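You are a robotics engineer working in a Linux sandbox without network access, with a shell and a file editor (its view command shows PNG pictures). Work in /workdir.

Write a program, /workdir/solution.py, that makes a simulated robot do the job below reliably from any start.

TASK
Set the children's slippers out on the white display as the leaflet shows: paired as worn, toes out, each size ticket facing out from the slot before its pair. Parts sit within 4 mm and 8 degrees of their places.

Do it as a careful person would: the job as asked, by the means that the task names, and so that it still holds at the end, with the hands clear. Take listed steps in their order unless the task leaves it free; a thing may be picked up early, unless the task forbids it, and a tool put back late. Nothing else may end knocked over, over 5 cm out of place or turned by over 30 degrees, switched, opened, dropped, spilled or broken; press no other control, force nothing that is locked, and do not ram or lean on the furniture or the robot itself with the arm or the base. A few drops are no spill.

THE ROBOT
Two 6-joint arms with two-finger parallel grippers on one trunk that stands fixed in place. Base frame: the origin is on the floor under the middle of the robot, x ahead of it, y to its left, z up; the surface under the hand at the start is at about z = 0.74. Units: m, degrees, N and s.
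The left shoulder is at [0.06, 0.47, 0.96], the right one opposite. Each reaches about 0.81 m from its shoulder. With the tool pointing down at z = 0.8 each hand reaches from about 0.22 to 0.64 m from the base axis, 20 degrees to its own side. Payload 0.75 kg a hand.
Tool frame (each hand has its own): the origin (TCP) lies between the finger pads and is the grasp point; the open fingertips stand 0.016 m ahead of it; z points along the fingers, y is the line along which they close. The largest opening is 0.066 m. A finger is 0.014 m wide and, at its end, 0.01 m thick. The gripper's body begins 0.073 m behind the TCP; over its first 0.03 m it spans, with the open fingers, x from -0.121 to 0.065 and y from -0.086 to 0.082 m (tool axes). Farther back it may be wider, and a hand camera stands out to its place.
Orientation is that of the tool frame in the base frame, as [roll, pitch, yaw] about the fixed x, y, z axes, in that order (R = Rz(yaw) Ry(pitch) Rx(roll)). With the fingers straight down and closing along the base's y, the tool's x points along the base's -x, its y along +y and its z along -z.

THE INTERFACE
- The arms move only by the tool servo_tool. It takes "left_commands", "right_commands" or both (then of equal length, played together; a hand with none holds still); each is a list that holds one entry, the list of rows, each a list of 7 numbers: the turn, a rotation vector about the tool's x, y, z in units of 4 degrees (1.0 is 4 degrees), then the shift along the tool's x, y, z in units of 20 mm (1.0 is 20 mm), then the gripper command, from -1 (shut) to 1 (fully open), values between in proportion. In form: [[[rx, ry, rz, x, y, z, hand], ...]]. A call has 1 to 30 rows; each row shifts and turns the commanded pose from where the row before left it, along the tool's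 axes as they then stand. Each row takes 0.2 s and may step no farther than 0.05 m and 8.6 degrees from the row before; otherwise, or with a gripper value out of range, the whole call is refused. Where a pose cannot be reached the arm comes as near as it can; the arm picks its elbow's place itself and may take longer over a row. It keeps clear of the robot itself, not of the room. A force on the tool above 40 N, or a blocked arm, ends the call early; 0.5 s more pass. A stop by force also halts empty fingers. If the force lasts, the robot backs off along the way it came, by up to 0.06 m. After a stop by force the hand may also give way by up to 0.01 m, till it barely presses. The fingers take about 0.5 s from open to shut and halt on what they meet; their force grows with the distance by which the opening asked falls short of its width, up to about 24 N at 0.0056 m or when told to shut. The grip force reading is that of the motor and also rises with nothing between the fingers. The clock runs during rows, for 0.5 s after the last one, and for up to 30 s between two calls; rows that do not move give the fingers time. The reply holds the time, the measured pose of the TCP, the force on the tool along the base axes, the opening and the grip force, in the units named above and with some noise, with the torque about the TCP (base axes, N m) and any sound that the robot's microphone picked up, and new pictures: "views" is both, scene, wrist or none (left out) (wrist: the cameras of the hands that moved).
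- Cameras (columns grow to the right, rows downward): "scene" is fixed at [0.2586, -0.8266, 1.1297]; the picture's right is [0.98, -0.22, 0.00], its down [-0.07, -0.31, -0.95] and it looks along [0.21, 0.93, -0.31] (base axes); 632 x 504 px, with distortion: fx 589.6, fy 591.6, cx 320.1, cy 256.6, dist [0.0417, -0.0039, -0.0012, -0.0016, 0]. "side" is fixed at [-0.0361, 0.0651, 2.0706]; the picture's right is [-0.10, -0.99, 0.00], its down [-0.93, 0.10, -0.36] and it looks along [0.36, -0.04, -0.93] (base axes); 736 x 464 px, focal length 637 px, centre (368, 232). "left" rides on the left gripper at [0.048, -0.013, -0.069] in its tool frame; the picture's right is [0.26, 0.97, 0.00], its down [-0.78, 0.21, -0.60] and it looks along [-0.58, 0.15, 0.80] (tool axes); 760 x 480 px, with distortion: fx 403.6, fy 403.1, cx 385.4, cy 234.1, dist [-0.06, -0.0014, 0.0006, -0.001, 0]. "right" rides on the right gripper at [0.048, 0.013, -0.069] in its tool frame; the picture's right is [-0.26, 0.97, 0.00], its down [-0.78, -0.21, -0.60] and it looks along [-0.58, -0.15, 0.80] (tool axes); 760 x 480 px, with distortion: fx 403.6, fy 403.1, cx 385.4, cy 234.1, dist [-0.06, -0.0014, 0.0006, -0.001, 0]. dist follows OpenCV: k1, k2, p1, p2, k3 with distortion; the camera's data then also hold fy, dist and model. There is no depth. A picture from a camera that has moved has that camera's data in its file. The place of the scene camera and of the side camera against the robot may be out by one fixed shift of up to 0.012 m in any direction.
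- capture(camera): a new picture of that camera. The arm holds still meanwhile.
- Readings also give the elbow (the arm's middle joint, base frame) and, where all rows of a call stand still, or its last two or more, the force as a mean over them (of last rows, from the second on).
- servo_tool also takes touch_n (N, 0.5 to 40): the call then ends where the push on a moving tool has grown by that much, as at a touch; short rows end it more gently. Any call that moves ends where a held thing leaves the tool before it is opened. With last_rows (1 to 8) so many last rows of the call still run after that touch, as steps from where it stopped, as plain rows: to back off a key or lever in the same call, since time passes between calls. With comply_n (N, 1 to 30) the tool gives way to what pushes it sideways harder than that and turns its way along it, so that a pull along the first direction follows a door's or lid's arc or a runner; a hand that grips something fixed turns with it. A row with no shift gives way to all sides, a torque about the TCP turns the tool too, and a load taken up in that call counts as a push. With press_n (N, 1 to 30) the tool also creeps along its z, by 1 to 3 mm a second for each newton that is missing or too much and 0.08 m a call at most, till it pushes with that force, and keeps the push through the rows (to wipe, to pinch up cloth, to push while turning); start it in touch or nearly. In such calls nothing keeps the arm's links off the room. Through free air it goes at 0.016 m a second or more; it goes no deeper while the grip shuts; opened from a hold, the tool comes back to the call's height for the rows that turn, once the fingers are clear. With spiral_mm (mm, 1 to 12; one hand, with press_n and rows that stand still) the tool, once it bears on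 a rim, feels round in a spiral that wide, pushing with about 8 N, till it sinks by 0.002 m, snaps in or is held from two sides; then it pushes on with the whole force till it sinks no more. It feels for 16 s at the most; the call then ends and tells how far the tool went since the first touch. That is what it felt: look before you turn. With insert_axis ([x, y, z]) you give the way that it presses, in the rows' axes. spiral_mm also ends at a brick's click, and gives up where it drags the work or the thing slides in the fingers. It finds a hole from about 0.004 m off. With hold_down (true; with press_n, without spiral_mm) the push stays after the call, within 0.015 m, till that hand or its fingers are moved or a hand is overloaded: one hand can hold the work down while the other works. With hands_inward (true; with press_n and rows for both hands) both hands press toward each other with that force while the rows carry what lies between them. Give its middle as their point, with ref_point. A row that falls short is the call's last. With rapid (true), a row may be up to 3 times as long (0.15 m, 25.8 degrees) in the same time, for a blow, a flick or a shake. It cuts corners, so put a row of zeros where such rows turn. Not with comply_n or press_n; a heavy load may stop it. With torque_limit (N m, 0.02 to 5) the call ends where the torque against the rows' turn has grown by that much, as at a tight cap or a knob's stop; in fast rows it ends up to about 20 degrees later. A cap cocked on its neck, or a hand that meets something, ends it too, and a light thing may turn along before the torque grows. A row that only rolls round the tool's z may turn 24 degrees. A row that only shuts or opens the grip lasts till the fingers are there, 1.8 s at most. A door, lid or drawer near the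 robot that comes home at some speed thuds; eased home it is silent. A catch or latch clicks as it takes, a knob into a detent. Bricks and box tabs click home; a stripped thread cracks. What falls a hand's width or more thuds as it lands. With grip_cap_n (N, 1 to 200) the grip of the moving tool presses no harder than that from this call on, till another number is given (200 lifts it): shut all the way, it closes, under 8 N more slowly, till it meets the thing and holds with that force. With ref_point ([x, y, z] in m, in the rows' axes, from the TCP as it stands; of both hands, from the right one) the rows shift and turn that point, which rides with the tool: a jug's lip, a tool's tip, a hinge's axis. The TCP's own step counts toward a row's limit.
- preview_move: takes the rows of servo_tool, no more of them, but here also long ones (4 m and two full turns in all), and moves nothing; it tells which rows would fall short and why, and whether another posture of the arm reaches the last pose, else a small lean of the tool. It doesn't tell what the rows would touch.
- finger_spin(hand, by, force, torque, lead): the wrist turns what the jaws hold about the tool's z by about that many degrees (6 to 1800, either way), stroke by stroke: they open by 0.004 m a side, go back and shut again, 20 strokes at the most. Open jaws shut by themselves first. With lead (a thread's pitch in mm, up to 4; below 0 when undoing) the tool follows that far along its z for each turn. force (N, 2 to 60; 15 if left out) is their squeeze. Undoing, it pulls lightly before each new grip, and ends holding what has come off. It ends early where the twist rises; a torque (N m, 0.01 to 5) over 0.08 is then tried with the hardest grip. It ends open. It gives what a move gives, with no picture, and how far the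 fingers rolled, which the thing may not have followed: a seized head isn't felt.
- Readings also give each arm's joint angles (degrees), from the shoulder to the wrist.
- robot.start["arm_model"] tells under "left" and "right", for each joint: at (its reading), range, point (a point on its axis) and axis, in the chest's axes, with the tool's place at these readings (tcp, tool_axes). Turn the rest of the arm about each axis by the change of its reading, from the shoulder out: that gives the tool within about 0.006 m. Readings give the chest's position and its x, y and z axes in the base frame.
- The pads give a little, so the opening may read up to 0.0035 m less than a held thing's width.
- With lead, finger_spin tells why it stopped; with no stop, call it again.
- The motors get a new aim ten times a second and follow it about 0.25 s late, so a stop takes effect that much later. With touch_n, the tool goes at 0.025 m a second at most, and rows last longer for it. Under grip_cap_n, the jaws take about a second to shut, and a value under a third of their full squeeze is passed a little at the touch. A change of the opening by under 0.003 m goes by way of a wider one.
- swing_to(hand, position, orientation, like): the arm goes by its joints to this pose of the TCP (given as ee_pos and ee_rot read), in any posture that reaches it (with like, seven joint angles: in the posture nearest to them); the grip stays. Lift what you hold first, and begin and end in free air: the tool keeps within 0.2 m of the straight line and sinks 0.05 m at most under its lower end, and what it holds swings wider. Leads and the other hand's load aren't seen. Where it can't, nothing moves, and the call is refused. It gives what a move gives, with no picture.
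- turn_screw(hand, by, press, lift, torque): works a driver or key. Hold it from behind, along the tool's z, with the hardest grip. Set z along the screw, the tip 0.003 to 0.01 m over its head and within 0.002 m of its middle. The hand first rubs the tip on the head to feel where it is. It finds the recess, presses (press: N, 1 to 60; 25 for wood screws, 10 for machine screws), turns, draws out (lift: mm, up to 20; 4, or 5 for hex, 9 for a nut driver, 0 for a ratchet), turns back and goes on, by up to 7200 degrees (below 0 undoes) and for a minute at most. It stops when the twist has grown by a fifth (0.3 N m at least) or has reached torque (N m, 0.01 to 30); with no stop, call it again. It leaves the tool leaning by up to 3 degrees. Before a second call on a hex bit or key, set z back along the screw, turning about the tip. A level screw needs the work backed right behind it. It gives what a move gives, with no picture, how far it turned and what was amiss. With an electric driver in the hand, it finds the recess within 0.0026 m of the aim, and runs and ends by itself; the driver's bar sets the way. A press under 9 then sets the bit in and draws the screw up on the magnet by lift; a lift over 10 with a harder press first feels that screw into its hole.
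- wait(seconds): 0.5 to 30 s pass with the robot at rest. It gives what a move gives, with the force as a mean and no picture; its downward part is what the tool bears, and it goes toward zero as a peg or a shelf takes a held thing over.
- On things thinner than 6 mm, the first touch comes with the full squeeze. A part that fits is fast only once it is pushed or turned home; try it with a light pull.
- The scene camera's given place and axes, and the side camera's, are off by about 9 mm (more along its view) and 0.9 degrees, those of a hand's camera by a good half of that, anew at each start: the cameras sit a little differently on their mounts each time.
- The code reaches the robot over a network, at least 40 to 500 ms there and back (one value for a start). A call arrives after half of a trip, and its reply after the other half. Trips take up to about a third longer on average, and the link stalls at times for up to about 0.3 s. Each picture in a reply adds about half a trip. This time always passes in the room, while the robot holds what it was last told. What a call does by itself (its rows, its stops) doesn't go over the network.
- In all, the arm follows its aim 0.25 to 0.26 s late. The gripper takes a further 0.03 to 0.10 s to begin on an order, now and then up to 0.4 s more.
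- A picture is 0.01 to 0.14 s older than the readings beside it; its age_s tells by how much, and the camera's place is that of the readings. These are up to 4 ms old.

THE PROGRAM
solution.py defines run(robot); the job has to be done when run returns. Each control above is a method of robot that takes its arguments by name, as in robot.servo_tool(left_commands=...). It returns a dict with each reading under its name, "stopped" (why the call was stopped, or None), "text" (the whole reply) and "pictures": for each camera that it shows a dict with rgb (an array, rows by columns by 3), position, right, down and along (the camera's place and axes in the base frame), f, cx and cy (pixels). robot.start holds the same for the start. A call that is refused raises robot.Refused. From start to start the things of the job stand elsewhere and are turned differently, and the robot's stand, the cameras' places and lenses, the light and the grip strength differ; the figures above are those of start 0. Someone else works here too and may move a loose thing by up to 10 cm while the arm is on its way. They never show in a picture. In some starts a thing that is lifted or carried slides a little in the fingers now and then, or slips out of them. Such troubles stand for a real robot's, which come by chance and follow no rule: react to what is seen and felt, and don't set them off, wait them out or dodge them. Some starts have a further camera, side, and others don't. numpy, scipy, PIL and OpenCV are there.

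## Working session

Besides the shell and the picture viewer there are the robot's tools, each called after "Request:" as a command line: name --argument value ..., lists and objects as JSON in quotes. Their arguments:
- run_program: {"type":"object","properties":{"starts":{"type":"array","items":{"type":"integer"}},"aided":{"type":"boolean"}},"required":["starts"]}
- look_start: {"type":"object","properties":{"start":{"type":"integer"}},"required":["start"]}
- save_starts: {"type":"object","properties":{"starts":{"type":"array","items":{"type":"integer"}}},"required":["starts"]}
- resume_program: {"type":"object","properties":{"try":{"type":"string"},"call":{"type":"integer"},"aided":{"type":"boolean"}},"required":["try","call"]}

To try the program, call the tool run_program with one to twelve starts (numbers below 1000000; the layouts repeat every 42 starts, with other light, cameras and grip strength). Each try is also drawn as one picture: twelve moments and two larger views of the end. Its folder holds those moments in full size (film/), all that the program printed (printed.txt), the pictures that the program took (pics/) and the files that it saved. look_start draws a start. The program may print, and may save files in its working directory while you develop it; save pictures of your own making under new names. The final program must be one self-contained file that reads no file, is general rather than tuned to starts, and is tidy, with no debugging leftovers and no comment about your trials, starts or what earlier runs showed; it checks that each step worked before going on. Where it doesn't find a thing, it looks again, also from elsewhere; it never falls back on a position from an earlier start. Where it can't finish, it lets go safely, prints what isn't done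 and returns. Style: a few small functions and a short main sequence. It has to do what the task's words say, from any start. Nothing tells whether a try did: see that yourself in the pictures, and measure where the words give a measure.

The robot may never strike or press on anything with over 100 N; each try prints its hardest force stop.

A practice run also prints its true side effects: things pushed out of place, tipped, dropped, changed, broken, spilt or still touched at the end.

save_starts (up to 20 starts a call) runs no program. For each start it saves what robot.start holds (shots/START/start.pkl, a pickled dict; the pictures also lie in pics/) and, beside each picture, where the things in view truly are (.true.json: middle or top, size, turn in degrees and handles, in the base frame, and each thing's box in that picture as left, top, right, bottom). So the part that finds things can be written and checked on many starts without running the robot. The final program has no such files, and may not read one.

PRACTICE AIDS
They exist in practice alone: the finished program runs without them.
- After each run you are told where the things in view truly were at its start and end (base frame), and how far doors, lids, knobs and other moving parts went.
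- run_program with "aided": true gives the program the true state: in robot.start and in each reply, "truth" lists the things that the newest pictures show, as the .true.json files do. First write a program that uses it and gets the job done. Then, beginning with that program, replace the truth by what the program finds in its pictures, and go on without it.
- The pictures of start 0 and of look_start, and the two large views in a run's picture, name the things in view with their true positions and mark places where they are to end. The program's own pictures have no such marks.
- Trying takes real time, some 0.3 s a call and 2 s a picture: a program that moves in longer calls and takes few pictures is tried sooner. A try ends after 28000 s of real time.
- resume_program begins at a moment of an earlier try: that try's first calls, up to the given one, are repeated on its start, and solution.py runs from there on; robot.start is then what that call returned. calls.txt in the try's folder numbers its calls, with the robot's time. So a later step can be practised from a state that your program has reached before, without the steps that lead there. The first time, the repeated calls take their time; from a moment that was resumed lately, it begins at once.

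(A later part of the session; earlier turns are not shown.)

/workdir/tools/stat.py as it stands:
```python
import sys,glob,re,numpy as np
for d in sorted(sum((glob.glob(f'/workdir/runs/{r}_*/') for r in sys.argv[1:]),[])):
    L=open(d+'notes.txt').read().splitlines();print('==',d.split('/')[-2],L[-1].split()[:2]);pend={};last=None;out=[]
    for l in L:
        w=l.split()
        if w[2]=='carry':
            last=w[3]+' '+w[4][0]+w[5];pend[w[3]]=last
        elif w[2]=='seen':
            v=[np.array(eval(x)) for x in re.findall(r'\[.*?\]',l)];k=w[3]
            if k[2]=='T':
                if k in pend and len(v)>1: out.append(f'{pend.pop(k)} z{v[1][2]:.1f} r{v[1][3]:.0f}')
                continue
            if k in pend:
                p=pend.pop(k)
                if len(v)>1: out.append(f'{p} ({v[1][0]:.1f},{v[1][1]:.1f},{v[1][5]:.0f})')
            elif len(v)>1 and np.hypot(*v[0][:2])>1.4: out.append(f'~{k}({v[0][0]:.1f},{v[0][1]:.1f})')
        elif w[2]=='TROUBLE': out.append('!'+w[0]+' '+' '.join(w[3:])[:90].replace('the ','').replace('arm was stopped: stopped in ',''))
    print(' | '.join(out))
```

Request:
run_program --starts '[49,63,69,78,60,57]' --aided true

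```text
start 49: the program ran to its end; ended at 1489 s after 857 calls; force stops 0; side effects: none; picture: runs/033_start49/film.png
truly, at the start (base frame, m): small right-foot pink mule middle [0.431, 0.302, 0.765], turned -96.0 degrees; small left-foot pink mule middle [0.428, 0.011, 0.765], turned 95.0 degrees; pink size ticket middle [0.645, -0.292, 0.767], turned -101.0 degrees; small right-foot purple rabbit slipper middle [0.426, -0.182, 0.768], turned 84.0 degrees; small left-foot purple rabbit slipper middle [0.429, 0.109, 0.768], turned -87.0 degrees; purple size ticket middle [0.574, -0.277, 0.767], turned -101.0 degrees; small right-foot black cat slipper middle [0.427, -0.086, 0.769], turned -94.0 degrees; small left-foot black cat slipper middle [0.419, 0.391, 0.77], turned 88.0 degrees; black size ticket middle [0.68, -0.299, 0.767], turned -101.0 degrees; small right-foot grey bear slipper middle [0.43, 0.206, 0.773], turned 87.0 degrees; small left-foot grey bear slipper middle [0.425, -0.279, 0.773], turned -89.0 degrees; grey size ticket middle [0.61, -0.284, 0.767], turned -101.0 degrees; long carton tray middle [0.428, 0.06, 0.753], turned -91.0 degrees; red-dot baby slipper middle [0.41, 0.525, 0.756], turned -87.0 degrees; ticket holder middle [0.627, -0.288, 0.75], turned -101.0 degrees; pink gift box right inner wall middle [0.453, 0.609, 0.741], turned to 0.0 degrees (shut 90.0, open 0.0)
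truly, at the end (base frame, m): small right-foot pink mule middle [0.656, 0.398, 0.791], turned -96.0 degrees; small left-foot pink mule middle [0.657, 0.326, 0.791], turned -85.0 degrees; pink size ticket middle [0.557, 0.362, 0.765], turned -90.0 degrees; small right-foot purple rabbit slipper middle [0.654, 0.241, 0.794], turned -94.0 degrees; small left-foot purple rabbit slipper middle [0.656, 0.166, 0.794], turned -87.0 degrees; purple size ticket middle [0.556, 0.204, 0.765], turned -90.0 degrees; small right-foot black cat slipper middle [0.657, 0.083, 0.795], turned -93.0 degrees; small left-foot black cat slipper middle [0.656, 0.01, 0.796], turned -89.0 degrees; black size ticket middle [0.556, 0.046, 0.765], turned -90.0 degrees; small right-foot grey bear slipper middle [0.656, -0.074, 0.799], turned -92.0 degrees; small left-foot grey bear slipper middle [0.655, -0.148, 0.799], turned -88.0 degrees; grey size ticket middle [0.556, -0.112, 0.765], turned -90.0 degrees; red-dot baby slipper middle [0.41, 0.525, 0.756], turned -87.0 degrees; green scent jar middle [0.45, -0.59, 0.77], turned -91.0 degrees; yellow scent wick middle [0.46, -0.5, 0.762], turned 90.0 degrees; pink gift box right front ear middle [0.362, 0.683, 0.741], turned to -0.0 degrees (shut 90.0, open 0.0)
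truly, parts that move: pink gift box right inner wall turns from 90 (shut) to 0 (open) degrees: 0 at the start, 0 to 0 on the way, 0 at the end; pink gift box right front ear turns from 90 (shut) to 0 (open) degrees: -0 at the start, -0 to -0 on the way, -0 at the end; pink gift box right wall top turns from 90 (shut) to 0 (open) degrees: 0 at the start, 0 to 0 on the way, 0 at the end; pink gift box right back ear turns from 90 (shut) to 0 (open) degrees: 0 at the start, 0 to 0 on the way, 0 at the end; pink gift box right lid wing turns from 90 (shut) to 0 (open) degrees: 0 at the start, 0 to 0 on the way, 0 at the end; pink gift box right outer wall turns from 90 (shut) to 0 (open) degrees: 0 at the start, 0 to 0 on the way, 0 at the end
Setback: the left arm was stopped: stopped in row 4 (left hand): the held thing left the tool; the commanded pose is now the measured one.
All slippers and tickets are in place.

start 63: the program ran to its end; ended at 2327 s after 1241 calls; force stops 0; side effects: none; picture: runs/033_start63/film.png
truly, at the start (base frame, m): small right-foot pink mule middle [0.44, 0.306, 0.765], turned -95.0 degrees; small left-foot pink mule middle [0.439, 0.015, 0.765], turned 96.0 degrees; pink size ticket middle [0.677, -0.316, 0.767], turned -88.0 degrees; small right-foot purple rabbit slipper middle [0.438, -0.178, 0.768], turned 85.0 degrees; small left-foot purple rabbit slipper middle [0.439, 0.113, 0.768], turned -86.0 degrees; purple size ticket middle [0.605, -0.318, 0.767], turned -88.0 degrees; small right-foot black cat slipper middle [0.438, -0.082, 0.769], turned -93.0 degrees; small left-foot black cat slipper middle [0.441, 0.403, 0.77], turned 94.0 degrees; black size ticket middle [0.713, -0.315,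 0.767], turned -88.0 degrees; small right-foot grey bear slipper middle [0.44, 0.21, 0.773], turned 88.0 degrees; small left-foot grey bear slipper middle [0.437, -0.275, 0.773], turned -88.0 degrees; grey size ticket middle [0.641, -0.317, 0.767], turned -88.0 degrees; long carton tray middle [0.439, 0.064, 0.753], turned -90.0 degrees; red-dot baby slipper middle [0.41, 0.525, 0.756], turned -87.0 degrees; ticket holder middle [0.659, -0.317, 0.75], turned -88.0 degrees
truly, at the end (base frame, m): small right-foot pink mule middle [0.656, 0.399, 0.791], turned -96.0 degrees; small left-foot pink mule middle [0.656, 0.325, 0.791], turned -84.0 degrees; pink size ticket middle [0.556, 0.362, 0.765], turned -90.0 degrees; small right-foot purple rabbit slipper middle [0.658, 0.241, 0.794], turned -94.0 degrees; small left-foot purple rabbit slipper middle [0.655, 0.166, 0.794], turned -87.0 degrees; purple size ticket middle [0.556, 0.204, 0.765], turned -90.0 degrees; small right-foot black cat slipper middle [0.656, 0.083, 0.795], turned -93.0 degrees; small left-foot black cat slipper middle [0.658, 0.009, 0.796], turned -86.0 degrees; black size ticket middle [0.555, 0.045, 0.765], turned -90.0 degrees; small right-foot grey bear slipper middle [0.655, -0.074, 0.799], turned -92.0 degrees; small left-foot grey bear slipper middle [0.655, -0.147, 0.799], turned -89.0 degrees; grey size ticket middle [0.556, -0.112, 0.765], turned -90.0 degrees; green scent jar middle [0.45, -0.59, 0.77], turned -91.0 degrees; red-dot baby slipper middle [0.41, 0.525, 0.756], turned -87.0 degrees; yellow scent wick middle [0.46, -0.5, 0.762], turned 90.0 degrees; pink gift box right inner wall middle [0.453, 0.609, 0.741], turned to 0.0 degrees (shut 90.0, open 0.0)
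truly, parts that move: pink gift box right inner wall turns from 90 (shut) to 0 (open) degrees: 0 at the start, 0 to 0 on the way, 0 at the end; pink gift box right wall top turns from 90 (shut) to 0 (open) degrees: 0 at the start, 0 to 0 on the way, 0 at the end; pink gift box right back ear turns from 90 (shut) to 0 (open) degrees: 0 at the start, 0 to 0 on the way, 0 at the end; pink gift box right outer wall turns from 90 (shut) to 0 (open) degrees: 0 at the start, 0 to 0 on the way, 0 at the end; pink gift box right front ear turns from 90 (shut) to 0 (open) degrees: -0 at the start, -0 to -0 on the way, -0 at the end
Setback: the left arm was stopped: stopped in row 30 (left hand): the held thing left the tool; the commanded pose is now the measured one.
Setback: the purple ticket has turned too far in the fingers.
Setback: the pink ticket is not well in the fingers.
Setback: the black ticket has turned too far in the fingers.
Setback: the black ticket is not well in the fingers.
All slippers and tickets are in place.

start 69: the program ran to its end; ended at 1812 s after 769 calls; force stops 0; side effects: none; picture: runs/033_start69/film.png
truly, at the start (base frame, m): small right-foot pink mule middle [0.398, 0.248, 0.765], turned 100.0 degrees; small left-foot pink mule middle [0.416, -0.044, 0.765], turned 96.0 degrees; pink size ticket middle [0.69, -0.348, 0.767], turned -95.0 degrees; small right-foot purple rabbit slipper middle [0.416, -0.237, 0.768], turned 85.0 degrees; small left-foot purple rabbit slipper middle [0.416, 0.054, 0.768], turned -86.0 degrees; purple size ticket middle [0.618, -0.341, 0.767], turned -95.0 degrees; small right-foot black cat slipper middle [0.416, -0.141, 0.769], turned -93.0 degrees; small left-foot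 black cat slipper middle [0.416, 0.344, 0.77], turned 94.0 degrees; black size ticket middle [0.725, -0.351, 0.767], turned -95.0 degrees; small right-foot grey bear slipper middle [0.416, 0.151, 0.773], turned 88.0 degrees; small left-foot grey bear slipper middle [0.415, -0.334, 0.773], turned -88.0 degrees; grey size ticket middle [0.654, -0.345, 0.767], turned -95.0 degrees; green scent jar middle [0.45, -0.64, 0.77], turned -91.0 degrees; yellow scent wick middle [0.46, -0.55, 0.762], turned 90.0 degrees; long carton tray middle [0.416, 0.005, 0.753], turned -90.0 degrees; yellow scent jar middle [0.545, -0.64, 0.77], turned -80.0 degrees
truly, at the end (base frame, m): small right-foot pink mule middle [0.656, 0.349, 0.791], turned -96.0 degrees; small left-foot pink mule middle [0.654, 0.276, 0.791], turned -84.0 degrees; pink size ticket middle [0.555, 0.312, 0.765], turned -90.0 degrees; small right-foot purple rabbit slipper middle [0.655, 0.192, 0.794], turned -94.0 degrees; small left-foot purple rabbit slipper middle [0.653, 0.118, 0.794], turned -87.0 degrees; purple size ticket middle [0.556, 0.154, 0.765], turned -90.0 degrees; small right-foot black cat slipper middle [0.655, 0.033, 0.795], turned -93.0 degrees; small left-foot black cat slipper middle [0.656, -0.04, 0.796], turned -87.0 degrees; black size ticket middle [0.556, -0.004, 0.765], turned -90.0 degrees; small right-foot grey bear slipper middle [0.656, -0.124, 0.799], turned -92.0 degrees; small left-foot grey bear slipper middle [0.653, -0.198, 0.799], turned -89.0 degrees; grey size ticket middle [0.557, -0.162, 0.765], turned -90.0 degrees; red-dot baby slipper middle [0.41, 0.475, 0.756], turned -87.0 degrees; yellow scent wick middle [0.46, -0.55, 0.762], turned 90.0 degrees; green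 scent jar middle [0.45, -0.64, 0.77], turned -91.0 degrees; pink gift box right outer wall middle [0.453, 0.626, 0.741], turned to 0.0 degrees (shut 90.0, open 0.0)
truly, parts that move: pink gift box right front ear turns from 90 (shut) to 0 (open) degrees: -0 at the start, -0 to -0 on the way, -0 at the end; pink gift box right inner wall turns from 90 (shut) to 0 (open) degrees: 0 at the start, 0 to 0 on the way, 0 at the end; pink gift box right wall top turns from 90 (shut) to 0 (open) degrees: 0 at the start, 0 to 0 on the way, 0 at the end; pink gift box right outer wall turns from 90 (shut) to 0 (open) degrees: 0 at the start, 0 to 0 on the way, 0 at the end; pink gift box right back ear turns from 90 (shut) to 0 (open) degrees: 0 at the start, 0 to 0 on the way, 0 at the end; pink gift box front wall turns from 90 (shut) to 0 (open) degrees: 0 at the start, 0 to 0 on the way, 0 at the end; pink gift box right lid wing turns from 90 (shut) to 0 (open) degrees: 0 at the start, 0 to 0 on the way, 0 at the end
Setback: the right grey slipper is not well in the fingers.
All slippers and tickets are in place.

start 78: the program ran to its end; ended at 3149 s after 1385 calls; force stops 0; side effects: none; picture: runs/033_start78/film.png
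truly, at the start (base frame, m): small right-foot pink mule middle [0.441, 0.249, 0.765], turned -97.0 degrees; small left-foot pink mule middle [0.452, -0.037, 0.765], turned 98.0 degrees; pink size ticket middle [0.732, -0.343, 0.767], turned -95.0 degrees; small right-foot purple rabbit slipper middle [0.426, -0.236, 0.768], turned 83.0 degrees; small left-foot purple rabbit slipper middle [0.435, 0.055, 0.768], turned -88.0 degrees; purple size ticket middle [0.661, -0.337, 0.767], turned -95.0 degrees; small right-foot black cat slipper middle [0.429, -0.139, 0.769], turned -95.0 degrees; small left-foot black cat slipper middle [0.444, 0.346, 0.77], turned 92.0 degrees; black size ticket middle [0.768, -0.346, 0.767], turned -95.0 degrees; small right-foot grey bear slipper middle [0.438, 0.152, 0.773], turned 86.0 degrees; small left-foot grey bear slipper middle [0.423, -0.333, 0.773], turned -90.0 degrees; grey size ticket middle [0.697, -0.34, 0.767], turned -95.0 degrees; long carton tray middle [0.434, 0.006, 0.753], turned -92.0 degrees; green scent jar middle [0.45, -0.64, 0.77], turned -91.0 degrees; yellow scent wick middle [0.46, -0.55, 0.762], turned 90.0 degrees; yellow scent jar middle [0.545, -0.64, 0.77], turned -80.0 degrees
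truly, at the end (base frame, m): small right-foot pink mule middle [0.655, 0.349, 0.791], turned -96.0 degrees; small left-foot pink mule middle [0.657, 0.275, 0.791], turned -85.0 degrees; pink size ticket middle [0.556, 0.312, 0.765], turned -90.0 degrees; small right-foot purple rabbit slipper middle [0.656, 0.192, 0.794], turned -94.0 degrees; small left-foot purple rabbit slipper middle [0.655, 0.117, 0.794], turned -87.0 degrees; purple size ticket middle [0.557, 0.154, 0.765], turned -90.0 degrees; small right-foot black cat slipper middle [0.655, 0.032, 0.795], turned -90.0 degrees; small left-foot black cat slipper middle [0.655, -0.042, 0.796], turned -87.0 degrees; black size ticket middle [0.556, -0.004, 0.765], turned -90.0 degrees; small right-foot grey bear slipper middle [0.656, -0.124, 0.799], turned -91.0 degrees; small left-foot grey bear slipper middle [0.656, -0.198, 0.799], turned -88.0 degrees; grey size ticket middle [0.556, -0.162, 0.765], turned -90.0 degrees; red-dot baby slipper middle [0.41, 0.475, 0.756], turned -87.0 degrees; pink gift box right front ear middle [0.362, 0.633, 0.741], turned to -0.0 degrees (shut 90.0, open 0.0); yellow scent wick middle [0.46, -0.55, 0.762], turned 90.0 degrees; green scent jar middle [0.45, -0.64, 0.77], turned -91.0 degrees
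truly, parts that move: pink gift box right front ear turns from 90 (shut) to 0 (open) degrees: -0 at the start, -0 to -0 on the way, -0 at the end; pink gift box right inner wall turns from 90 (shut) to 0 (open) degrees: 0 at the start, 0 to 0 on the way, 0 at the end; pink gift box right wall top turns from 90 (shut) to 0 (open) degrees: 0 at the start, 0 to 0 on the way, 0 at the end; pink gift box right outer wall turns from 90 (shut) to 0 (open) degrees: 0 at the start, 0 to 0 on the way, 0 at the end; pink gift box right back ear turns from 90 (shut) to 0 (open) degrees: 0 at the start, 0 to 0 on the way, 0 at the end; pink gift box right lid wing turns from 90 (shut) to 0 (open) degrees: 0 at the start, 0 to 0 on the way, 0 at the end
Setback: the fingers met something at the right purple slipper.
Setback: the right purple slipper is not where it was.
Setback: the right black slipper is not well in the fingers.
Setback: the right black slipper is not well in the fingers.
Setback: the left arm was stopped: stopped in row 4 (left hand): the held thing left the tool; the commanded pose is now the measured one.
All slippers and tickets are in place.

start 60: the program ran to its end; ended at 1465 s after 710 calls; force stops 0; side effects: none; picture: runs/033_start60/film.png
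truly, at the start (base frame, m): small right-foot pink mule middle [0.391, 0.243, 0.765], turned -97.0 degrees; small left-foot pink mule middle [0.382, -0.047, 0.765], turned 94.0 degrees; pink size ticket middle [0.684, -0.307, 0.767], turned -77.0 degrees; small right-foot purple rabbit slipper middle [0.377, -0.241, 0.768], turned 83.0 degrees; small left-foot purple rabbit slipper middle [0.385, 0.05, 0.768], turned -88.0 degrees; purple size ticket middle [0.614, -0.323, 0.767], turned -77.0 degrees; small right-foot black cat slipper middle [0.379, -0.144, 0.769], turned -95.0 degrees; small left-foot black cat slipper middle [0.382, 0.339, 0.77], turned 83.0 degrees; black size ticket middle [0.719, -0.299, 0.767], turned -77.0 degrees; small right-foot grey bear slipper middle [0.388, 0.147, 0.773], turned 86.0 degrees; small left-foot grey bear slipper middle [0.374, -0.338, 0.773], turned -90.0 degrees; grey size ticket middle [0.649, -0.315, 0.767], turned -77.0 degrees; green scent jar middle [0.4, -0.64, 0.77], turned -91.0 degrees; yellow scent jar middle [0.495, -0.64, 0.77], turned -80.0 degrees; yellow scent wick middle [0.41, -0.55, 0.762], turned 90.0 degrees; tester base middle [0.48, -0.82, 0.754], turned -90.0 degrees
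truly, at the end (base frame, m): small right-foot pink mule middle [0.605, 0.349, 0.791], turned -96.0 degrees; small left-foot pink mule middle [0.605, 0.276, 0.791], turned -84.0 degrees; pink size ticket middle [0.507, 0.312, 0.765], turned -90.0 degrees; small right-foot purple rabbit slipper middle [0.605, 0.192, 0.794], turned -93.0 degrees; small left-foot purple rabbit slipper middle [0.607, 0.118, 0.794], turned -86.0 degrees; purple size ticket middle [0.506, 0.154, 0.765], turned -90.0 degrees; small right-foot black cat slipper middle [0.605, 0.034, 0.795], turned -93.0 degrees; small left-foot black cat slipper middle [0.605, -0.041, 0.796], turned -87.0 degrees; black size ticket middle [0.506, -0.004, 0.765], turned -90.0 degrees; small right-foot grey bear slipper middle [0.605, -0.124, 0.799], turned -92.0 degrees; small left-foot grey bear slipper middle [0.606, -0.199, 0.799], turned -88.0 degrees; grey size ticket middle [0.506, -0.162, 0.765], turned -90.0 degrees; red-dot baby slipper middle [0.36, 0.475, 0.756], turned -87.0 degrees; yellow scent wick middle [0.41, -0.55, 0.762], turned 90.0 degrees; green scent jar middle [0.4, -0.64, 0.77], turned -91.0 degrees; pink gift box right inner wall middle [0.403, 0.559, 0.741], turned to 0.0 degrees (shut 90.0, open 0.0)
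truly, parts that move: pink gift box right inner wall turns from 90 (shut) to 0 (open) degrees: 0 at the start, 0 to 0 on the way, 0 at the end; pink gift box right wall top turns from 90 (shut) to 0 (open) degrees: 0 at the start, 0 to 0 on the way, 0 at the end; pink gift box right back ear turns from 90 (shut) to 0 (open) degrees: 0 at the start, 0 to 0 on the way, 0 at the end; pink gift box right outer wall turns from 90 (shut) to 0 (open) degrees: 0 at the start, 0 to 0 on the way, 0 at the end; pink gift box right front ear turns from 90 (shut) to 0 (open) degrees: -0 at the start, -0 to -0 on the way, -0 at the end; pink gift box right lid wing turns from 90 (shut) to 0 (open) degrees: 0 at the start, 0 to 0 on the way, 0 at the end
All slippers and tickets are in place.

start 57: the program ran to its end; ended at 1535 s after 760 calls; force stops 0; side effects: none; picture: runs/033_start57/film.png
truly, at the start (base frame, m): small right-foot pink mule middle [0.371, 0.146, 0.765], turned -96.0 degrees; small left-foot pink mule middle [0.368, -0.145, 0.765], turned 95.0 degrees; pink size ticket middle [0.719, -0.424, 0.767], turned -103.0 degrees; small right-foot purple rabbit slipper middle [0.365, -0.338, 0.768], turned 84.0 degrees; small left-foot purple rabbit slipper middle [0.369, -0.047, 0.768], turned -87.0 degrees; purple size ticket middle [0.649, -0.408, 0.767], turned -103.0 degrees; small right-foot black cat slipper middle [0.366, -0.242, 0.769], turned -94.0 degrees; small left-foot black cat slipper middle [0.373, 0.243, 0.77], turned 93.0 degrees; black size ticket middle [0.754, -0.432, 0.767], turned -103.0 degrees; small right-foot grey bear slipper middle [0.37, 0.05, 0.773], turned 87.0 degrees; small left-foot grey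 bear slipper middle [0.364, -0.435, 0.773], turned -89.0 degrees; grey size ticket middle [0.684, -0.416, 0.767], turned -103.0 degrees; long carton tray middle [0.368, -0.096, 0.753], turned -91.0 degrees; green scent jar middle [0.4, -0.74, 0.77], turned -91.0 degrees; yellow scent wick middle [0.41, -0.65, 0.762], turned 90.0 degrees; yellow scent jar middle [0.495, -0.74, 0.77], turned -80.0 degrees
truly, at the end (base frame, m): small right-foot pink mule middle [0.604, 0.248, 0.791], turned -95.0 degrees; small left-foot pink mule middle [0.605, 0.175, 0.791], turned -85.0 degrees; pink size ticket middle [0.506, 0.212, 0.765], turned -90.0 degrees; small right-foot purple rabbit slipper middle [0.606, 0.091, 0.794], turned -94.0 degrees; small left-foot purple rabbit slipper middle [0.605, 0.016, 0.794], turned -87.0 degrees; purple size ticket middle [0.506, 0.054, 0.765], turned -90.0 degrees; small right-foot black cat slipper middle [0.608, -0.067, 0.795], turned -92.0 degrees; small left-foot black cat slipper middle [0.605, -0.142, 0.796], turned -86.0 degrees; black size ticket middle [0.507, -0.104, 0.765], turned -90.0 degrees; small right-foot grey bear slipper middle [0.608, -0.225, 0.799], turned -92.0 degrees; small left-foot grey bear slipper middle [0.605, -0.302, 0.799], turned -85.0 degrees; grey size ticket middle [0.506, -0.262, 0.765], turned -90.0 degrees; pink gift box right front ear middle [0.312, 0.533, 0.741], turned to -0.0 degrees (shut 90.0, open 0.0); yellow scent wick middle [0.41, -0.65, 0.762], turned 90.0 degrees; pink gift box right outer wall middle [0.403, 0.526, 0.741], turned to 0.0 degrees (shut 90.0, open 0.0); pink gift box front wall middle [0.311, 0.665, 0.741], turned to 0.0 degrees (shut 90.0, open 0.0)
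truly, parts that move: pink gift box right front ear turns from 90 (shut) to 0 (open) degrees: -0 at the start, -0 to -0 on the way, -0 at the end; pink gift box right outer wall turns from 90 (shut) to 0 (open) degrees: 0 at the start, 0 to 0 on the way, 0 at the end; pink gift box front wall turns from 90 (shut) to 0 (open) degrees: 0 at the start, 0 to 0 on the way, 0 at the end; pink gift box right wall top turns from 90 (shut) to 0 (open) degrees: 0 at the start, 0 to 0 on the way, 0 at the end; pink gift box right inner wall turns from 90 (shut) to 0 (open) degrees: 0 at the start, 0 to 0 on the way, 0 at the end; pink gift box right back ear turns from 90 (shut) to 0 (open) degrees: 0 at the start, 0 to 0 on the way, 0 at the end; pink gift box right lid wing turns from 90 (shut) to 0 (open) degrees: 0 at the start, 0 to 0 on the way, 0 at the end
Setback: the right black slipper is not well in the fingers.
All slippers and tickets are in place.
```

```bash
cd /workdir; python3 tools/stat.py 033; cat tools/cmp.py
```

```text
== 033_start49 ['855', '1479']
puL l24/6 (1.0,-3.1,0) | puR l24/0 (-1.0,-0.7,-0) | puL l34/0 (0.7,-0.8,-0) | piL l12/-6 (1.3,0.6,-1) | piR l12/0 (0.2,0.0,-0) | !268 left row 4 (left hand): held thing left tool;  | blL l42/30 (0.4,1.2,-2) | grR r42/-18 (0.2,0.1,0) | blR l42/6 (1.3,-0.6,0) | grL r34/0 (0.6,1.3,0) | puT l-40/0 z0.3 r-0 | grT r-25/0 z-0.2 r0 | piT l-25/0 z0.4 r-0 | blT l-40/0 z0.1 r-0
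== 033_start57 ['759', '1530']
puL l42/12 (-0.6,-0.0,-0) | puR l24/6 (0.2,0.4,-0) | piL l12/6 (-0.7,0.3,-0) | piR l12/0 (-1.7,-0.4,0) | !247 right black slipper is not well in fingers | blR r34/-6 (2.5,-0.5,0) | blL r24/0 (-0.5,-0.1,1) | grR r12/0 (2.0,0.2,0) | grL r0/-6 (-0.2,-0.7,1) | puT l-30/0 z0.3 r-0 | grT r-25/0 z-0.1 r-0 | piT l-30/0 z0.0 r-0 | blT r-40/0 z0.0 r-0 | ~grL(0.3,-1.7)
== 033_start60 ['709', '1458']
puL l24/6 (0.7,0.9,1) | puR l12/0 (-1.4,0.4,0) | piL l0/-6 (-1.3,0.3,0) | piR l0/0 (-0.7,-0.2,-0) | blR l42/6 (-0.2,0.3,-0) | blL r34/-12 (0.1,0.1,0) | grR r24/-6 (-0.6,0.2,-0) | grL r12/-6 (-0.3,0.2,0) | puT l-35/0 z-0.1 r0 | grT r-25/0 z0.1 r-0 | piT l-25/0 z-0.1 r-0 | blT r-35/0 z-0.1 r-0
== 033_start63 ['1240', '2321']
puL l24/6 (-0.4,-0.5,-0) | puR l24/0 (1.6,-0.4,-0) | piL l12/0 (1.0,0.3,1) | piR l12/0 (0.7,0.9,-1) | !274 left row 30 (left hand): held thing left tool; the | blL l42/30 (2.3,0.7,1) | grR r42/-12 (1.4,2.7,-1) | grR r42/-18 (-0.7,0.0,0) | blR l42/6 (-0.2,0.3,-0) | grL r34/-6 (-0.5,1.5,-1) | !626 purple ticket has turned too far in fingers | puT l-25/0 z0.7 r-0 | grT r-25/0 z0.7 r0 | !821 pink ticket is not well in fingers | piT l-25/0 z-0.3 r-0 | !955 black ticket has turned too far in fingers | !994 black ticket is not well in fingers | blT l-35/0 z-0.2 r-0
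== 033_start69 ['767', '1800']
puL l34/6 (-1.2,0.7,-0) | puR l24/0 (-0.2,0.2,-0) | piL l12/0 (-1.8,0.4,0) | piR l12/0 (0.8,0.3,-0) | blR l42/12 (0.4,-0.9,-0) | blL r50/-12 (0.5,1.4,0) | !392 right grey slipper is not well in fingers | grR r34/-18 (0.3,-0.2,-0) | grL r12/-18 (-1.8,1.5,0) | puT l-45/0 z0.5 r-0 | grT r-25/0 z0.9 r1 | piT l-30/0 z0.2 r0 | blT r-45/0 z0.4 r0
== 033_start78 ['1384', '3142']
puL l34/12 (0.7,-0.5,0) | !137 fingers met something at right purple slipper | !142 right purple slipper is not where it was | puR l24/0 (0.0,0.5,0) | piL l12/6 (1.1,0.6,-0) | piR l12/0 (-1.0,0.9,-0) | blL r50/-12 (0.6,-1.2,-0) | grR r34/-6 (0.3,0.2,0) | grL r12/-18 (1.6,2.6,0) | grL r24/-12 (0.3,1.7,1) | ~puL(1.9,4.9) | blR l50/12 (-0.8,-2.2,-1) | puL l42/-6 (0.5,0.4,0) | ~blR(1.1,-5.2) | ~puL(2.2,7.8) | blR l50/18 (-0.5,-1.0,-0) | puL l42/-6 (-0.9,-0.3,-1) | ~blR(0.1,-4.3) | ~puL(3.0,6.5) | blR l50/18 (1.0,-0.2,1) | puL l50/-6 (0.9,-0.3,0) | ~blR(2.9,-5.5) | !696 right black slipper is not well in fingers | blR l42/24 (5.5,2.9,-0) | blR l56/12 (3.2,1.1,0) | ~puL(0.9,1.7) | ~puR(-0.3,2.8) | puL l50/-6 (1.9,0.2,1) | ~blR(3.3,-5.9) | puR l24/0 (0.9,0.9,0) | ~blR(-1.5,-0.1) | !848 right black slipper is not well in fingers | blR l42/24 (6.0,-0.7,2) | blR l50/18 (3.0,0.8,0) | ~puL(0.8,2.7) | ~puR(-0.6,1.8) | puL l42/-6 (1.1,0.3,-0) | ~blR(1.2,-3.2) | !968 left row 4 (left hand): held thing left tool;  | blR l50/18 (0.8,-1.2,3) | puL l42/6 (0.0,0.9,-0) | puT l-45/0 z0.2 r-0 | grT r-25/0 z0.8 r-0 | piT l-40/0 z0.3 r-0 | blT r-45/0 z0.8 r-0 | puR l24/0 (0.2,1.0,-1)
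exec(open('/workdir/tools/dv.py').read())
# usage: cmp.py RUN KEYS  -> notes for these keys with the truth at that time
run=sys.argv[1];K={sk(k):k for k in SHAPES};TR=[(r['n'],r.get('truth') or []) for r in records(run) if r['tag']!='start']
for l in open(rdir(run)+'notes.txt'):
    w=l.split();k=next((x for x in w if x in sys.argv[2:]),None)
    if w[2]=='look_for': cur=k
    if w[2]=='found': k=cur
    if k:
        t=next((tkey(T,K[k]) for n,T in TR[::-1] if n<=int(w[0]) and tkey(T,K[k])),None)
        print(l.strip()[:150].replace('0.0','0').replace(', ',','),'| T',t and (t['centre'],t['yaw'],t.get('tilt')))
```

```bash
cd /workdir; python3 tools/cmp.py 033_start78 blR puL puR | cut -c1-220; ls -la --time-style=full-iso runs/033_start*/notes.txt runs/033_start*/state.pkl | awk '{print $7,$9}'
```

```text
88 208   seen puL change [0,0.2,0.1,-0,0,-0.2] | T ([0.435, 0.055, 0.768], -88.0, 0)
88 208 carry puL left 34/12 [0.436 052 0.743] -> [0.657 0.112 0.769] | T ([0.435, 0.055, 0.768], -88.0, 0)
109 247   seen puL change [0.7,-0.5,0.1,-0,0,0.3] ERR [0.7,-0.5,0.1,-0,0,0.3] True | T ([0.656, 0.116, 0.794], -86.0, 0)
113 262   seen puR change [0.3,-0.1,0.2,0,-0,-0.1] | T ([0.426, -0.236, 0.768], 83.0, 0)
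113 262 carry puR right 24/-6 [ 0.425 -0.239  0.743] -> [0.436 033 0.743] | T ([0.426, -0.236, 0.768], 83.0, 0)
132 311   seen puR change [0.1,-0.8,-0.2,0,-0,-0.2] | T ([0.434, 0.036, 0.768], -93.0, 0)
132 311 carry puR left 24/0 [0.436 033 0.743] -> [0.658 0.187 0.769] | T ([0.434, 0.036, 0.768], -93.0, 0)
142 331 look_for puR | T ([0.436, 0.063, 0.768], -90.0, 0)
154 348   found [0.437 06  0.743] tilt 0 | T ([0.436, 0.063, 0.768], -90.0, 0)
157 372   seen puR change [0.4,0.2,0.1,-0,0,-0.5] | T ([0.436, 0.063, 0.768], -90.0, 0)
157 372 carry puR left 24/0 [0.437 06  0.743] -> [0.658 0.187 0.769] | T ([0.436, 0.063, 0.768], -90.0, 0)
176 406   seen puR change [0,0.5,-0.1,0,-0,0.2] ERR [0,0.5,-0.1,0,-0,0.2] True | T ([0.656, 0.191, 0.794], -93.0, 0)
182 414   seen puL change [-0.1,-0.2,0.1,-0,-0,-0.1] ERR [0.6,-0.7,0.1,-0,0,0.2] True | T ([0.656, 0.116, 0.794], -86.0, 0)
232 529   seen puR change [0,0,-0.1,-0,-0,-0] ERR [0.1,0.5,-0.2,0,-0,0.2] True | T ([0.656, 0.191, 0.794], -93.0, 0)
426 1008   seen blR change [3.0,-2.1,0.1,-0,0,0.1] | T ([0.432, -0.141, 0.769], -95.0, 0)
426 1008 carry blR right 0/0 [ 0.431 -0.144  0.743] -> [ 0.436 -044  0.743] | T ([0.432, -0.141, 0.769], -95.0, 0)
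444 1061   seen blR change [0.8,-0.4,-0.2,0,-0,0.5] | T ([0.434, -0.041, 0.769], -93.0, 0)
444 1061 carry blR left 50/12 [ 0.436 -044  0.743] -> [0.657 029 0.768] | T ([0.434, -0.041, 0.769], -93.0, 0)
465 1103   seen puL change [1.9,4.9,-0.1,0,0,-3.3] ERR [2.5,4.2,0,0,0,-3.1] False | T ([0.658, 0.12, 0.794], -90.0, 0)
472 1121   seen blR change [-0.8,-2.2,0,-0,-0,-0.7] ERR [-0.8,-2.2,0,-0,-0,-0.7] True | T ([0.654, 0.031, 0.795], -93.0, 0)
483 1158   seen puL change [-0.4,-0,-0,0,-0,-0.5] ERR [2.1,4.2,-0,0,0,-3.6] False | T ([0.658, 0.12, 0.794], -90.0, 0)
483 1158 carry puL left 42/-6 [0.66  0.116 0.769] -> [0.657 0.112 0.769] | T ([0.658, 0.12, 0.794], -90.0, 0)
503 1196   seen puR change [0.1,-0.1,-0,0,-0,-0.1] ERR [0.1,0.4,-0.2,0,-0,0.1] True | T ([0.656, 0.191, 0.794], -93.0, 0)
509 1206   seen puL change [0.5,0.4,0,-0,0,0.3] ERR [0.5,0.4,0,-0,0,0.3] True | T ([0.656, 0.116, 0.794], -86.0, 0)
516 1224   seen blR change [1.1,-5.2,0.2,-0,-0,3.0] ERR [0.3,-7.4,0.2,-0,-0,2.3] False | T ([0.655, 0.026, 0.795], -90.0, 0)
521 1252   seen blR change [-0.4,-0.2,-0.1,0,0,0.1] ERR [-0,-7.6,0.1,-0,-0,2.4] False | T ([0.655, 0.026, 0.795], -90.0, 0)
521 1252 carry blR left 50/18 [0.657 021 0.768] -> [0.657 029 0.768] | T ([0.655, 0.026, 0.795], -90.0, 0)
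549 1299   seen puL change [2.2,7.8,-0,0,0,-4.2] ERR [2.7,8.1,0,0,0,-3.9] False | T ([0.658, 0.124, 0.794], -90.0, 0)
556 1317   seen blR change [-0.5,-1.0,-0,-0,-0,-0.3] ERR [-0.5,-1.0,-0,-0,-0,-0.3] True | T ([0.654, 0.032, 0.795], -93.0, 0)
567 1354   seen puL change [0.3,0.1,-0.1,0,-0,0.2] ERR [3.0,8.3,-0,0,0,-3.8] False | T ([0.658, 0.124, 0.794], -90.0, 0)
567 1354 carry puL left 42/-6 [0.66  0.12  0.769] -> [0.657 0.112 0.769] | T ([0.658, 0.124, 0.794], -90.0, 0)
588 1394   seen puR change [-0.3,0.6,0.1,-0,0,-0] ERR [-0.1,1.0,-0.1,0,-0,0.1] True | T ([0.656, 0.192, 0.794], -93.0, 0)
594 1403   seen puL change [-0.9,-0.3,-0,0,0,-1.2] ERR [-0.9,-0.3,-0,0,0,-1.2] True | T ([0.655, 0.116, 0.794], -87.0, 0)
600 1412   seen blR change [0.1,-4.3,0,-0,0,1.5] ERR [-0.4,-5.3,0,-0,-0,1.2] False | T ([0.655, 0.028, 0.795], -91.0, 0)
603 1425   seen blR change [0.2,0.3,-0.1,0,-0,-0.4] ERR [-0.1,-5.0,-0,-0,-0,0.8] False | T ([0.655, 0.028, 0.795], -91.0, 0)
603 1425 carry blR left 50/18 [0.657 024 0.768] -> [0.657 029 0.768] | T ([0.655, 0.028, 0.795], -91.0, 0)
628 1468   seen puL change [3.0,6.5,0,-0,0,-1.0] ERR [2.1,6.3,0,0,0,-2.1] False | T ([0.657, 0.122, 0.794], -89.0, 0)
635 1487   seen blR change [1.0,-0.2,0.1,-0,-0,1.0] ERR [1.0,-0.2,0.1,-0,-0,1.0] True | T ([0.656, 0.033, 0.795], -91.0, 0)
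646 1521   seen puL change [0.1,0.1,0,0,-0,-0] ERR [2.2,6.4,0,0,0,-2.1] False | T ([0.657, 0.122, 0.794], -89.0, 0)
646 1521 carry puL left 50/-6 [0.66  0.118 0.769] -> [0.657 0.112 0.769] | T ([0.657, 0.122, 0.794], -89.0, 0)
666 1559   seen puR change [0.2,-0.3,-0.1,-0,-0,-0] ERR [0,0.7,-0.2,0,-0,0.1] True | T ([0.656, 0.192, 0.794], -93.0, 0)
672 1568   seen puL change [0.9,-0.3,0,-0,0,0.2] ERR [0.9,-0.3,0,-0,0,0.2] True | T ([0.656, 0.116, 0.794], -87.0, 0)
679 1586   seen blR change [2.9,-5.5,-0.2,-0,-0,2.9] ERR [3.9,-5.7,-0.1,-0,-0,3.9] False | T ([0.659, 0.028, 0.795], -89.0, 0)
683 1609   seen blR change [-0.4,-0,0.1,-0,0,0] ERR [3.5,-5.7,-0,-0,-0,3.9] False | T ([0.659, 0.028, 0.795], -89.0, 0)
683 1609 carry blR left 42/24 [0.66  023 0.768] -> [0.438 017 0.743] | T ([0.659, 0.028, 0.795], -89.0, 0)
700 1637 look_for blR | T ([0.659, 0.028, 0.795], -89.0, 0)
712 1653   found [0.662 032 0.768] tilt 0 | T ([0.661, 0.036, 0.795], -93.0, 0)
725 1717   seen blR change [-0.2,-0.2,0.1,-0,0,-0.1] ERR [5.5,2.9,-0,-0,0,-0.3] False | T ([0.661, 0.036, 0.795], -93.0, 0)
725 1717 carry blR left 56/12 [0.662 032 0.768] -> [0.657 029 0.768] | T ([0.661, 0.036, 0.795], -93.0, 0)
752 1770   seen blR change [3.2,1.1,-0.1,0,-0,0.5] ERR [3.2,1.1,-0.1,0,-0,0.5] True | T ([0.658, 0.034, 0.795], -92.0, 0)
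763 1807   seen puL change [0.9,1.7,-0.2,0,-0,-0.5] ERR [6.6,10.7,0,0,0,-3.0] False | T ([0.662, 0.127, 0.794], -89.0, 0)
763 1807 carry puL left 50/-6 [0.664 0.122 0.769] -> [0.657 0.112 0.769] | T ([0.662, 0.127, 0.794], -89.0, 0)
784 1846   seen puR change [-0.3,2.8,-0.1,0,0,-1.3] ERR [0.2,4.5,-0.1,0,-0,-0.1] False | T ([0.656, 0.195, 0.794], -93.0, 0)
790 1854   seen puL change [1.9,0.2,0,-0,0,0.9] ERR [1.9,0.2,0,-0,0,0.9] True | T ([0.657, 0.116, 0.794], -86.0, 0)
797 1871   seen blR change [3.3,-5.9,0.1,-0,-0,2.5] ERR [6.5,-4.8,0.1,-0,-0,3.0] False | T ([0.661, 0.029, 0.795], -89.0, 0)
802 1897   seen puR change [0.2,0.1,0,-0,-0,-0.1] ERR [0.5,4.5,-0.1,0,-0,-0.2] False | T ([0.656, 0.195, 0.794], -93.0, 0)
802 1897 carry puR left 24/0 [0.659 0.191 0.769] -> [0.658 0.187 0.769] | T ([0.656, 0.195, 0.794], -93.0, 0)
827 1941   seen puR change [0.9,0.9,-0.1,0,-0,0.3] ERR [0.9,0.9,-0.1,0,-0,0.3] True | T ([0.657, 0.192, 0.794], -93.0, 0)
833 1950   seen puL change [-0.4,-0.6,0.1,0,0,-1.0] ERR [1.5,-0.4,0.1,0,0,-0.2] True | T ([0.657, 0.116, 0.794], -86.0, 0)
836 1963   seen blR change [-1.5,-0.1,-0.1,-0,0,0.5] ERR [5.0,-4.9,-0.1,-0,-0,3.6] False | T ([0.661, 0.029, 0.795], -89.0, 0)
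836 1963 carry blR left 42/24 [0.662 024 0.768] -> [0.438 017 0.743] | T ([0.661, 0.029, 0.795], -89.0, 0)
852 1988 look_for blR | T ([0.661, 0.029, 0.795], -89.0, 0)
864 2004   found [0.663 028 0.768] tilt 0 | T ([0.661, 0.033, 0.795], -91.0, 0)
877 2070   seen blR change [-0.2,-0.1,0.1,-0,0,-0.1] ERR [6.0,-0.7,-0,-0,-0,1.5] False | T ([0.661, 0.033, 0.795], -91.0, 0)
877 2070 carry blR left 50/18 [0.663 028 0.768] -> [0.657 029 0.768] | T ([0.661, 0.033, 0.795], -91.0, 0)
901 2119   seen blR change [3.0,0.8,0,-0,-0,0.2] ERR [3.0,0.8,0,-0,-0,0.2] True | T ([0.658, 0.034, 0.795], -92.0, 0)
912 2154   seen puL change [0.8,2.7,-0.3,0,0,-0.7] ERR [6.9,9.8,-0.1,0,0,-3.3] False | T ([0.662, 0.126, 0.794], -90.0, 0)
912 2154 carry puL left 42/-6 [0.664 0.121 0.769] -> [0.657 0.112 0.769] | T ([0.662, 0.126, 0.794], -90.0, 0)
933 2192   seen puR change [-0.6,1.8,-0.1,0,0,-0.9] ERR [0.8,2.9,-0.1,0,-0,0.1] False | T ([0.657, 0.194, 0.794], -93.0, 0)
939 2201   seen puL change [1.1,0.3,-0,-0,0,-0.5] ERR [1.1,0.3,-0,-0,0,-0.5] True | T ([0.657, 0.117, 0.794], -87.0, 0)
946 2218   seen blR change [1.2,-3.2,0,-0,-0,0.9] ERR [4.3,-2.4,0,-0,-0,1.0] False | T ([0.659, 0.031, 0.795], -91.0, 0)
951 2244   seen puR change [0.2,-0.2,-0,-0,-0,0] ERR [1.1,2.7,-0.1,-0,-0,0.1] True | T ([0.657, 0.194, 0.794], -93.0, 0)
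954 2254   seen blR change [-0.3,0.2,-0,0,0,0.2] ERR [3.9,-2.2,0,-0,-0,1.2] False | T ([0.659, 0.031, 0.795], -91.0, 0)
954 2254 carry blR left 50/18 [0.661 026 0.768] -> [0.657 029 0.768] | T ([0.659, 0.031, 0.795], -91.0, 0)
971 2283 look_for blR | T ([0.659, 0.031, 0.795], -91.0, 0)
984 2302   found [0.657 028 0.768] tilt 0 | T ([0.655, 0.032, 0.795], -90.0, 0)
992 2336   seen blR change [0.5,-0.1,0.2,0,-0,-0.2] ERR [0.8,-1.2,0.1,-0,-0,2.8] True | T ([0.655, 0.032, 0.795], -90.0, 0)
1003 2364   seen puL change [0.1,-0.3,0,0,-0,-0.5] ERR [6.9,-4.4,-0,0,0,-0.2] False | T ([0.662, 0.112, 0.794], -87.0, 0)
1003 2364 carry puL left 42/6 [0.664 0.107 0.769] -> [0.657 0.112 0.769] | T ([0.662, 0.112, 0.794], -87.0, 0)
1023 2402   seen puR change [-0.1,0.1,0,0,0,-0.2] ERR [1.0,2.8,-0.1,0,-0,-0.1] False | T ([0.657, 0.194, 0.794], -93.0, 0)
1029 2411   seen puL change [0,0.9,0,-0,0,-0.1] ERR [0,0.9,0,-0,0,-0.1] True | T ([0.655, 0.117, 0.794], -87.0, 0)
1035 2420   seen blR change [-0.7,-0.1,-0.1,-0,0,-0.2] ERR [0.1,-1.3,-0,-0,-0,2.6] True | T ([0.655, 0.032, 0.795], -90.0, 0)
1038 2424   seen puR change [-0.1,-0.2,0,-0,-0,0.1] ERR [0.9,2.6,-0.1,-0,-0,-0] True | T ([0.657, 0.194, 0.794], -93.0, 0)
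1284 2939   seen puR change [0.5,0.1,-0.1,0,0,-0] ERR [1.4,2.7,-0.1,0,-0,-0.1] False | T ([0.657, 0.194, 0.794], -93.0, 0)
1290 2948   seen puL change [0.4,0.2,0.1,0,-0,0.1] ERR [0.4,1.1,0.1,-0,-0,0] True | T ([0.655, 0.117, 0.794], -87.0, 0)
1299 2976   seen blR change [0.5,-0.1,-0,0,-0,0.1] ERR [0.6,-1.5,-0.1,-0,-0,2.7] True | T ([0.655, 0.032, 0.795], -90.0, 0)
1350 3087   seen puR change [-0.4,0.1,0,-0,-0,0.1] ERR [1.0,2.9,-0.1,-0,-0,0.1] False | T ([0.657, 0.194, 0.794], -93.0, 0)
1350 3087 carry puR left 24/0 [0.659 0.19  0.769] -> [0.658 0.187 0.769] | T ([0.657, 0.194, 0.794], -93.0, 0)
1378 3134   seen puR change [0.2,1.0,-0.2,0,-0,-0.6] ERR [0.2,1.0,-0.2,0,-0,-0.6] True | T ([0.656, 0.192, 0.794], -94.0, 0)
1384 3142   seen puL change [-0.3,-0.2,-0,-0,0,0.2] ERR [0.1,1.0,0.1,-0,-0,0.2] True | T ([0.655, 0.117, 0.794], -87.0, 0)
23:16:45.699634822 runs/033_start49/notes.txt
22:44:13.855518798 runs/033_start49/state.pkl
23:15:52.855631681 runs/033_start57/notes.txt
22:43:43.060062163 runs/033_start57/state.pkl
23:13:32.943623364 runs/033_start60/notes.txt
22:44:06.887518384 runs/033_start60/state.pkl
23:39:37.919716391 runs/033_start63/notes.txt
22:44:41.244940615 runs/033_start63/state.pkl
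23:20:59.231649893 runs/033_start69/notes.txt
22:44:17.067459982 runs/033_start69/state.pkl
23:50:37.187755580 runs/033_start78/notes.txt
22:44:24.699511680 runs/033_start78/state.pkl
```

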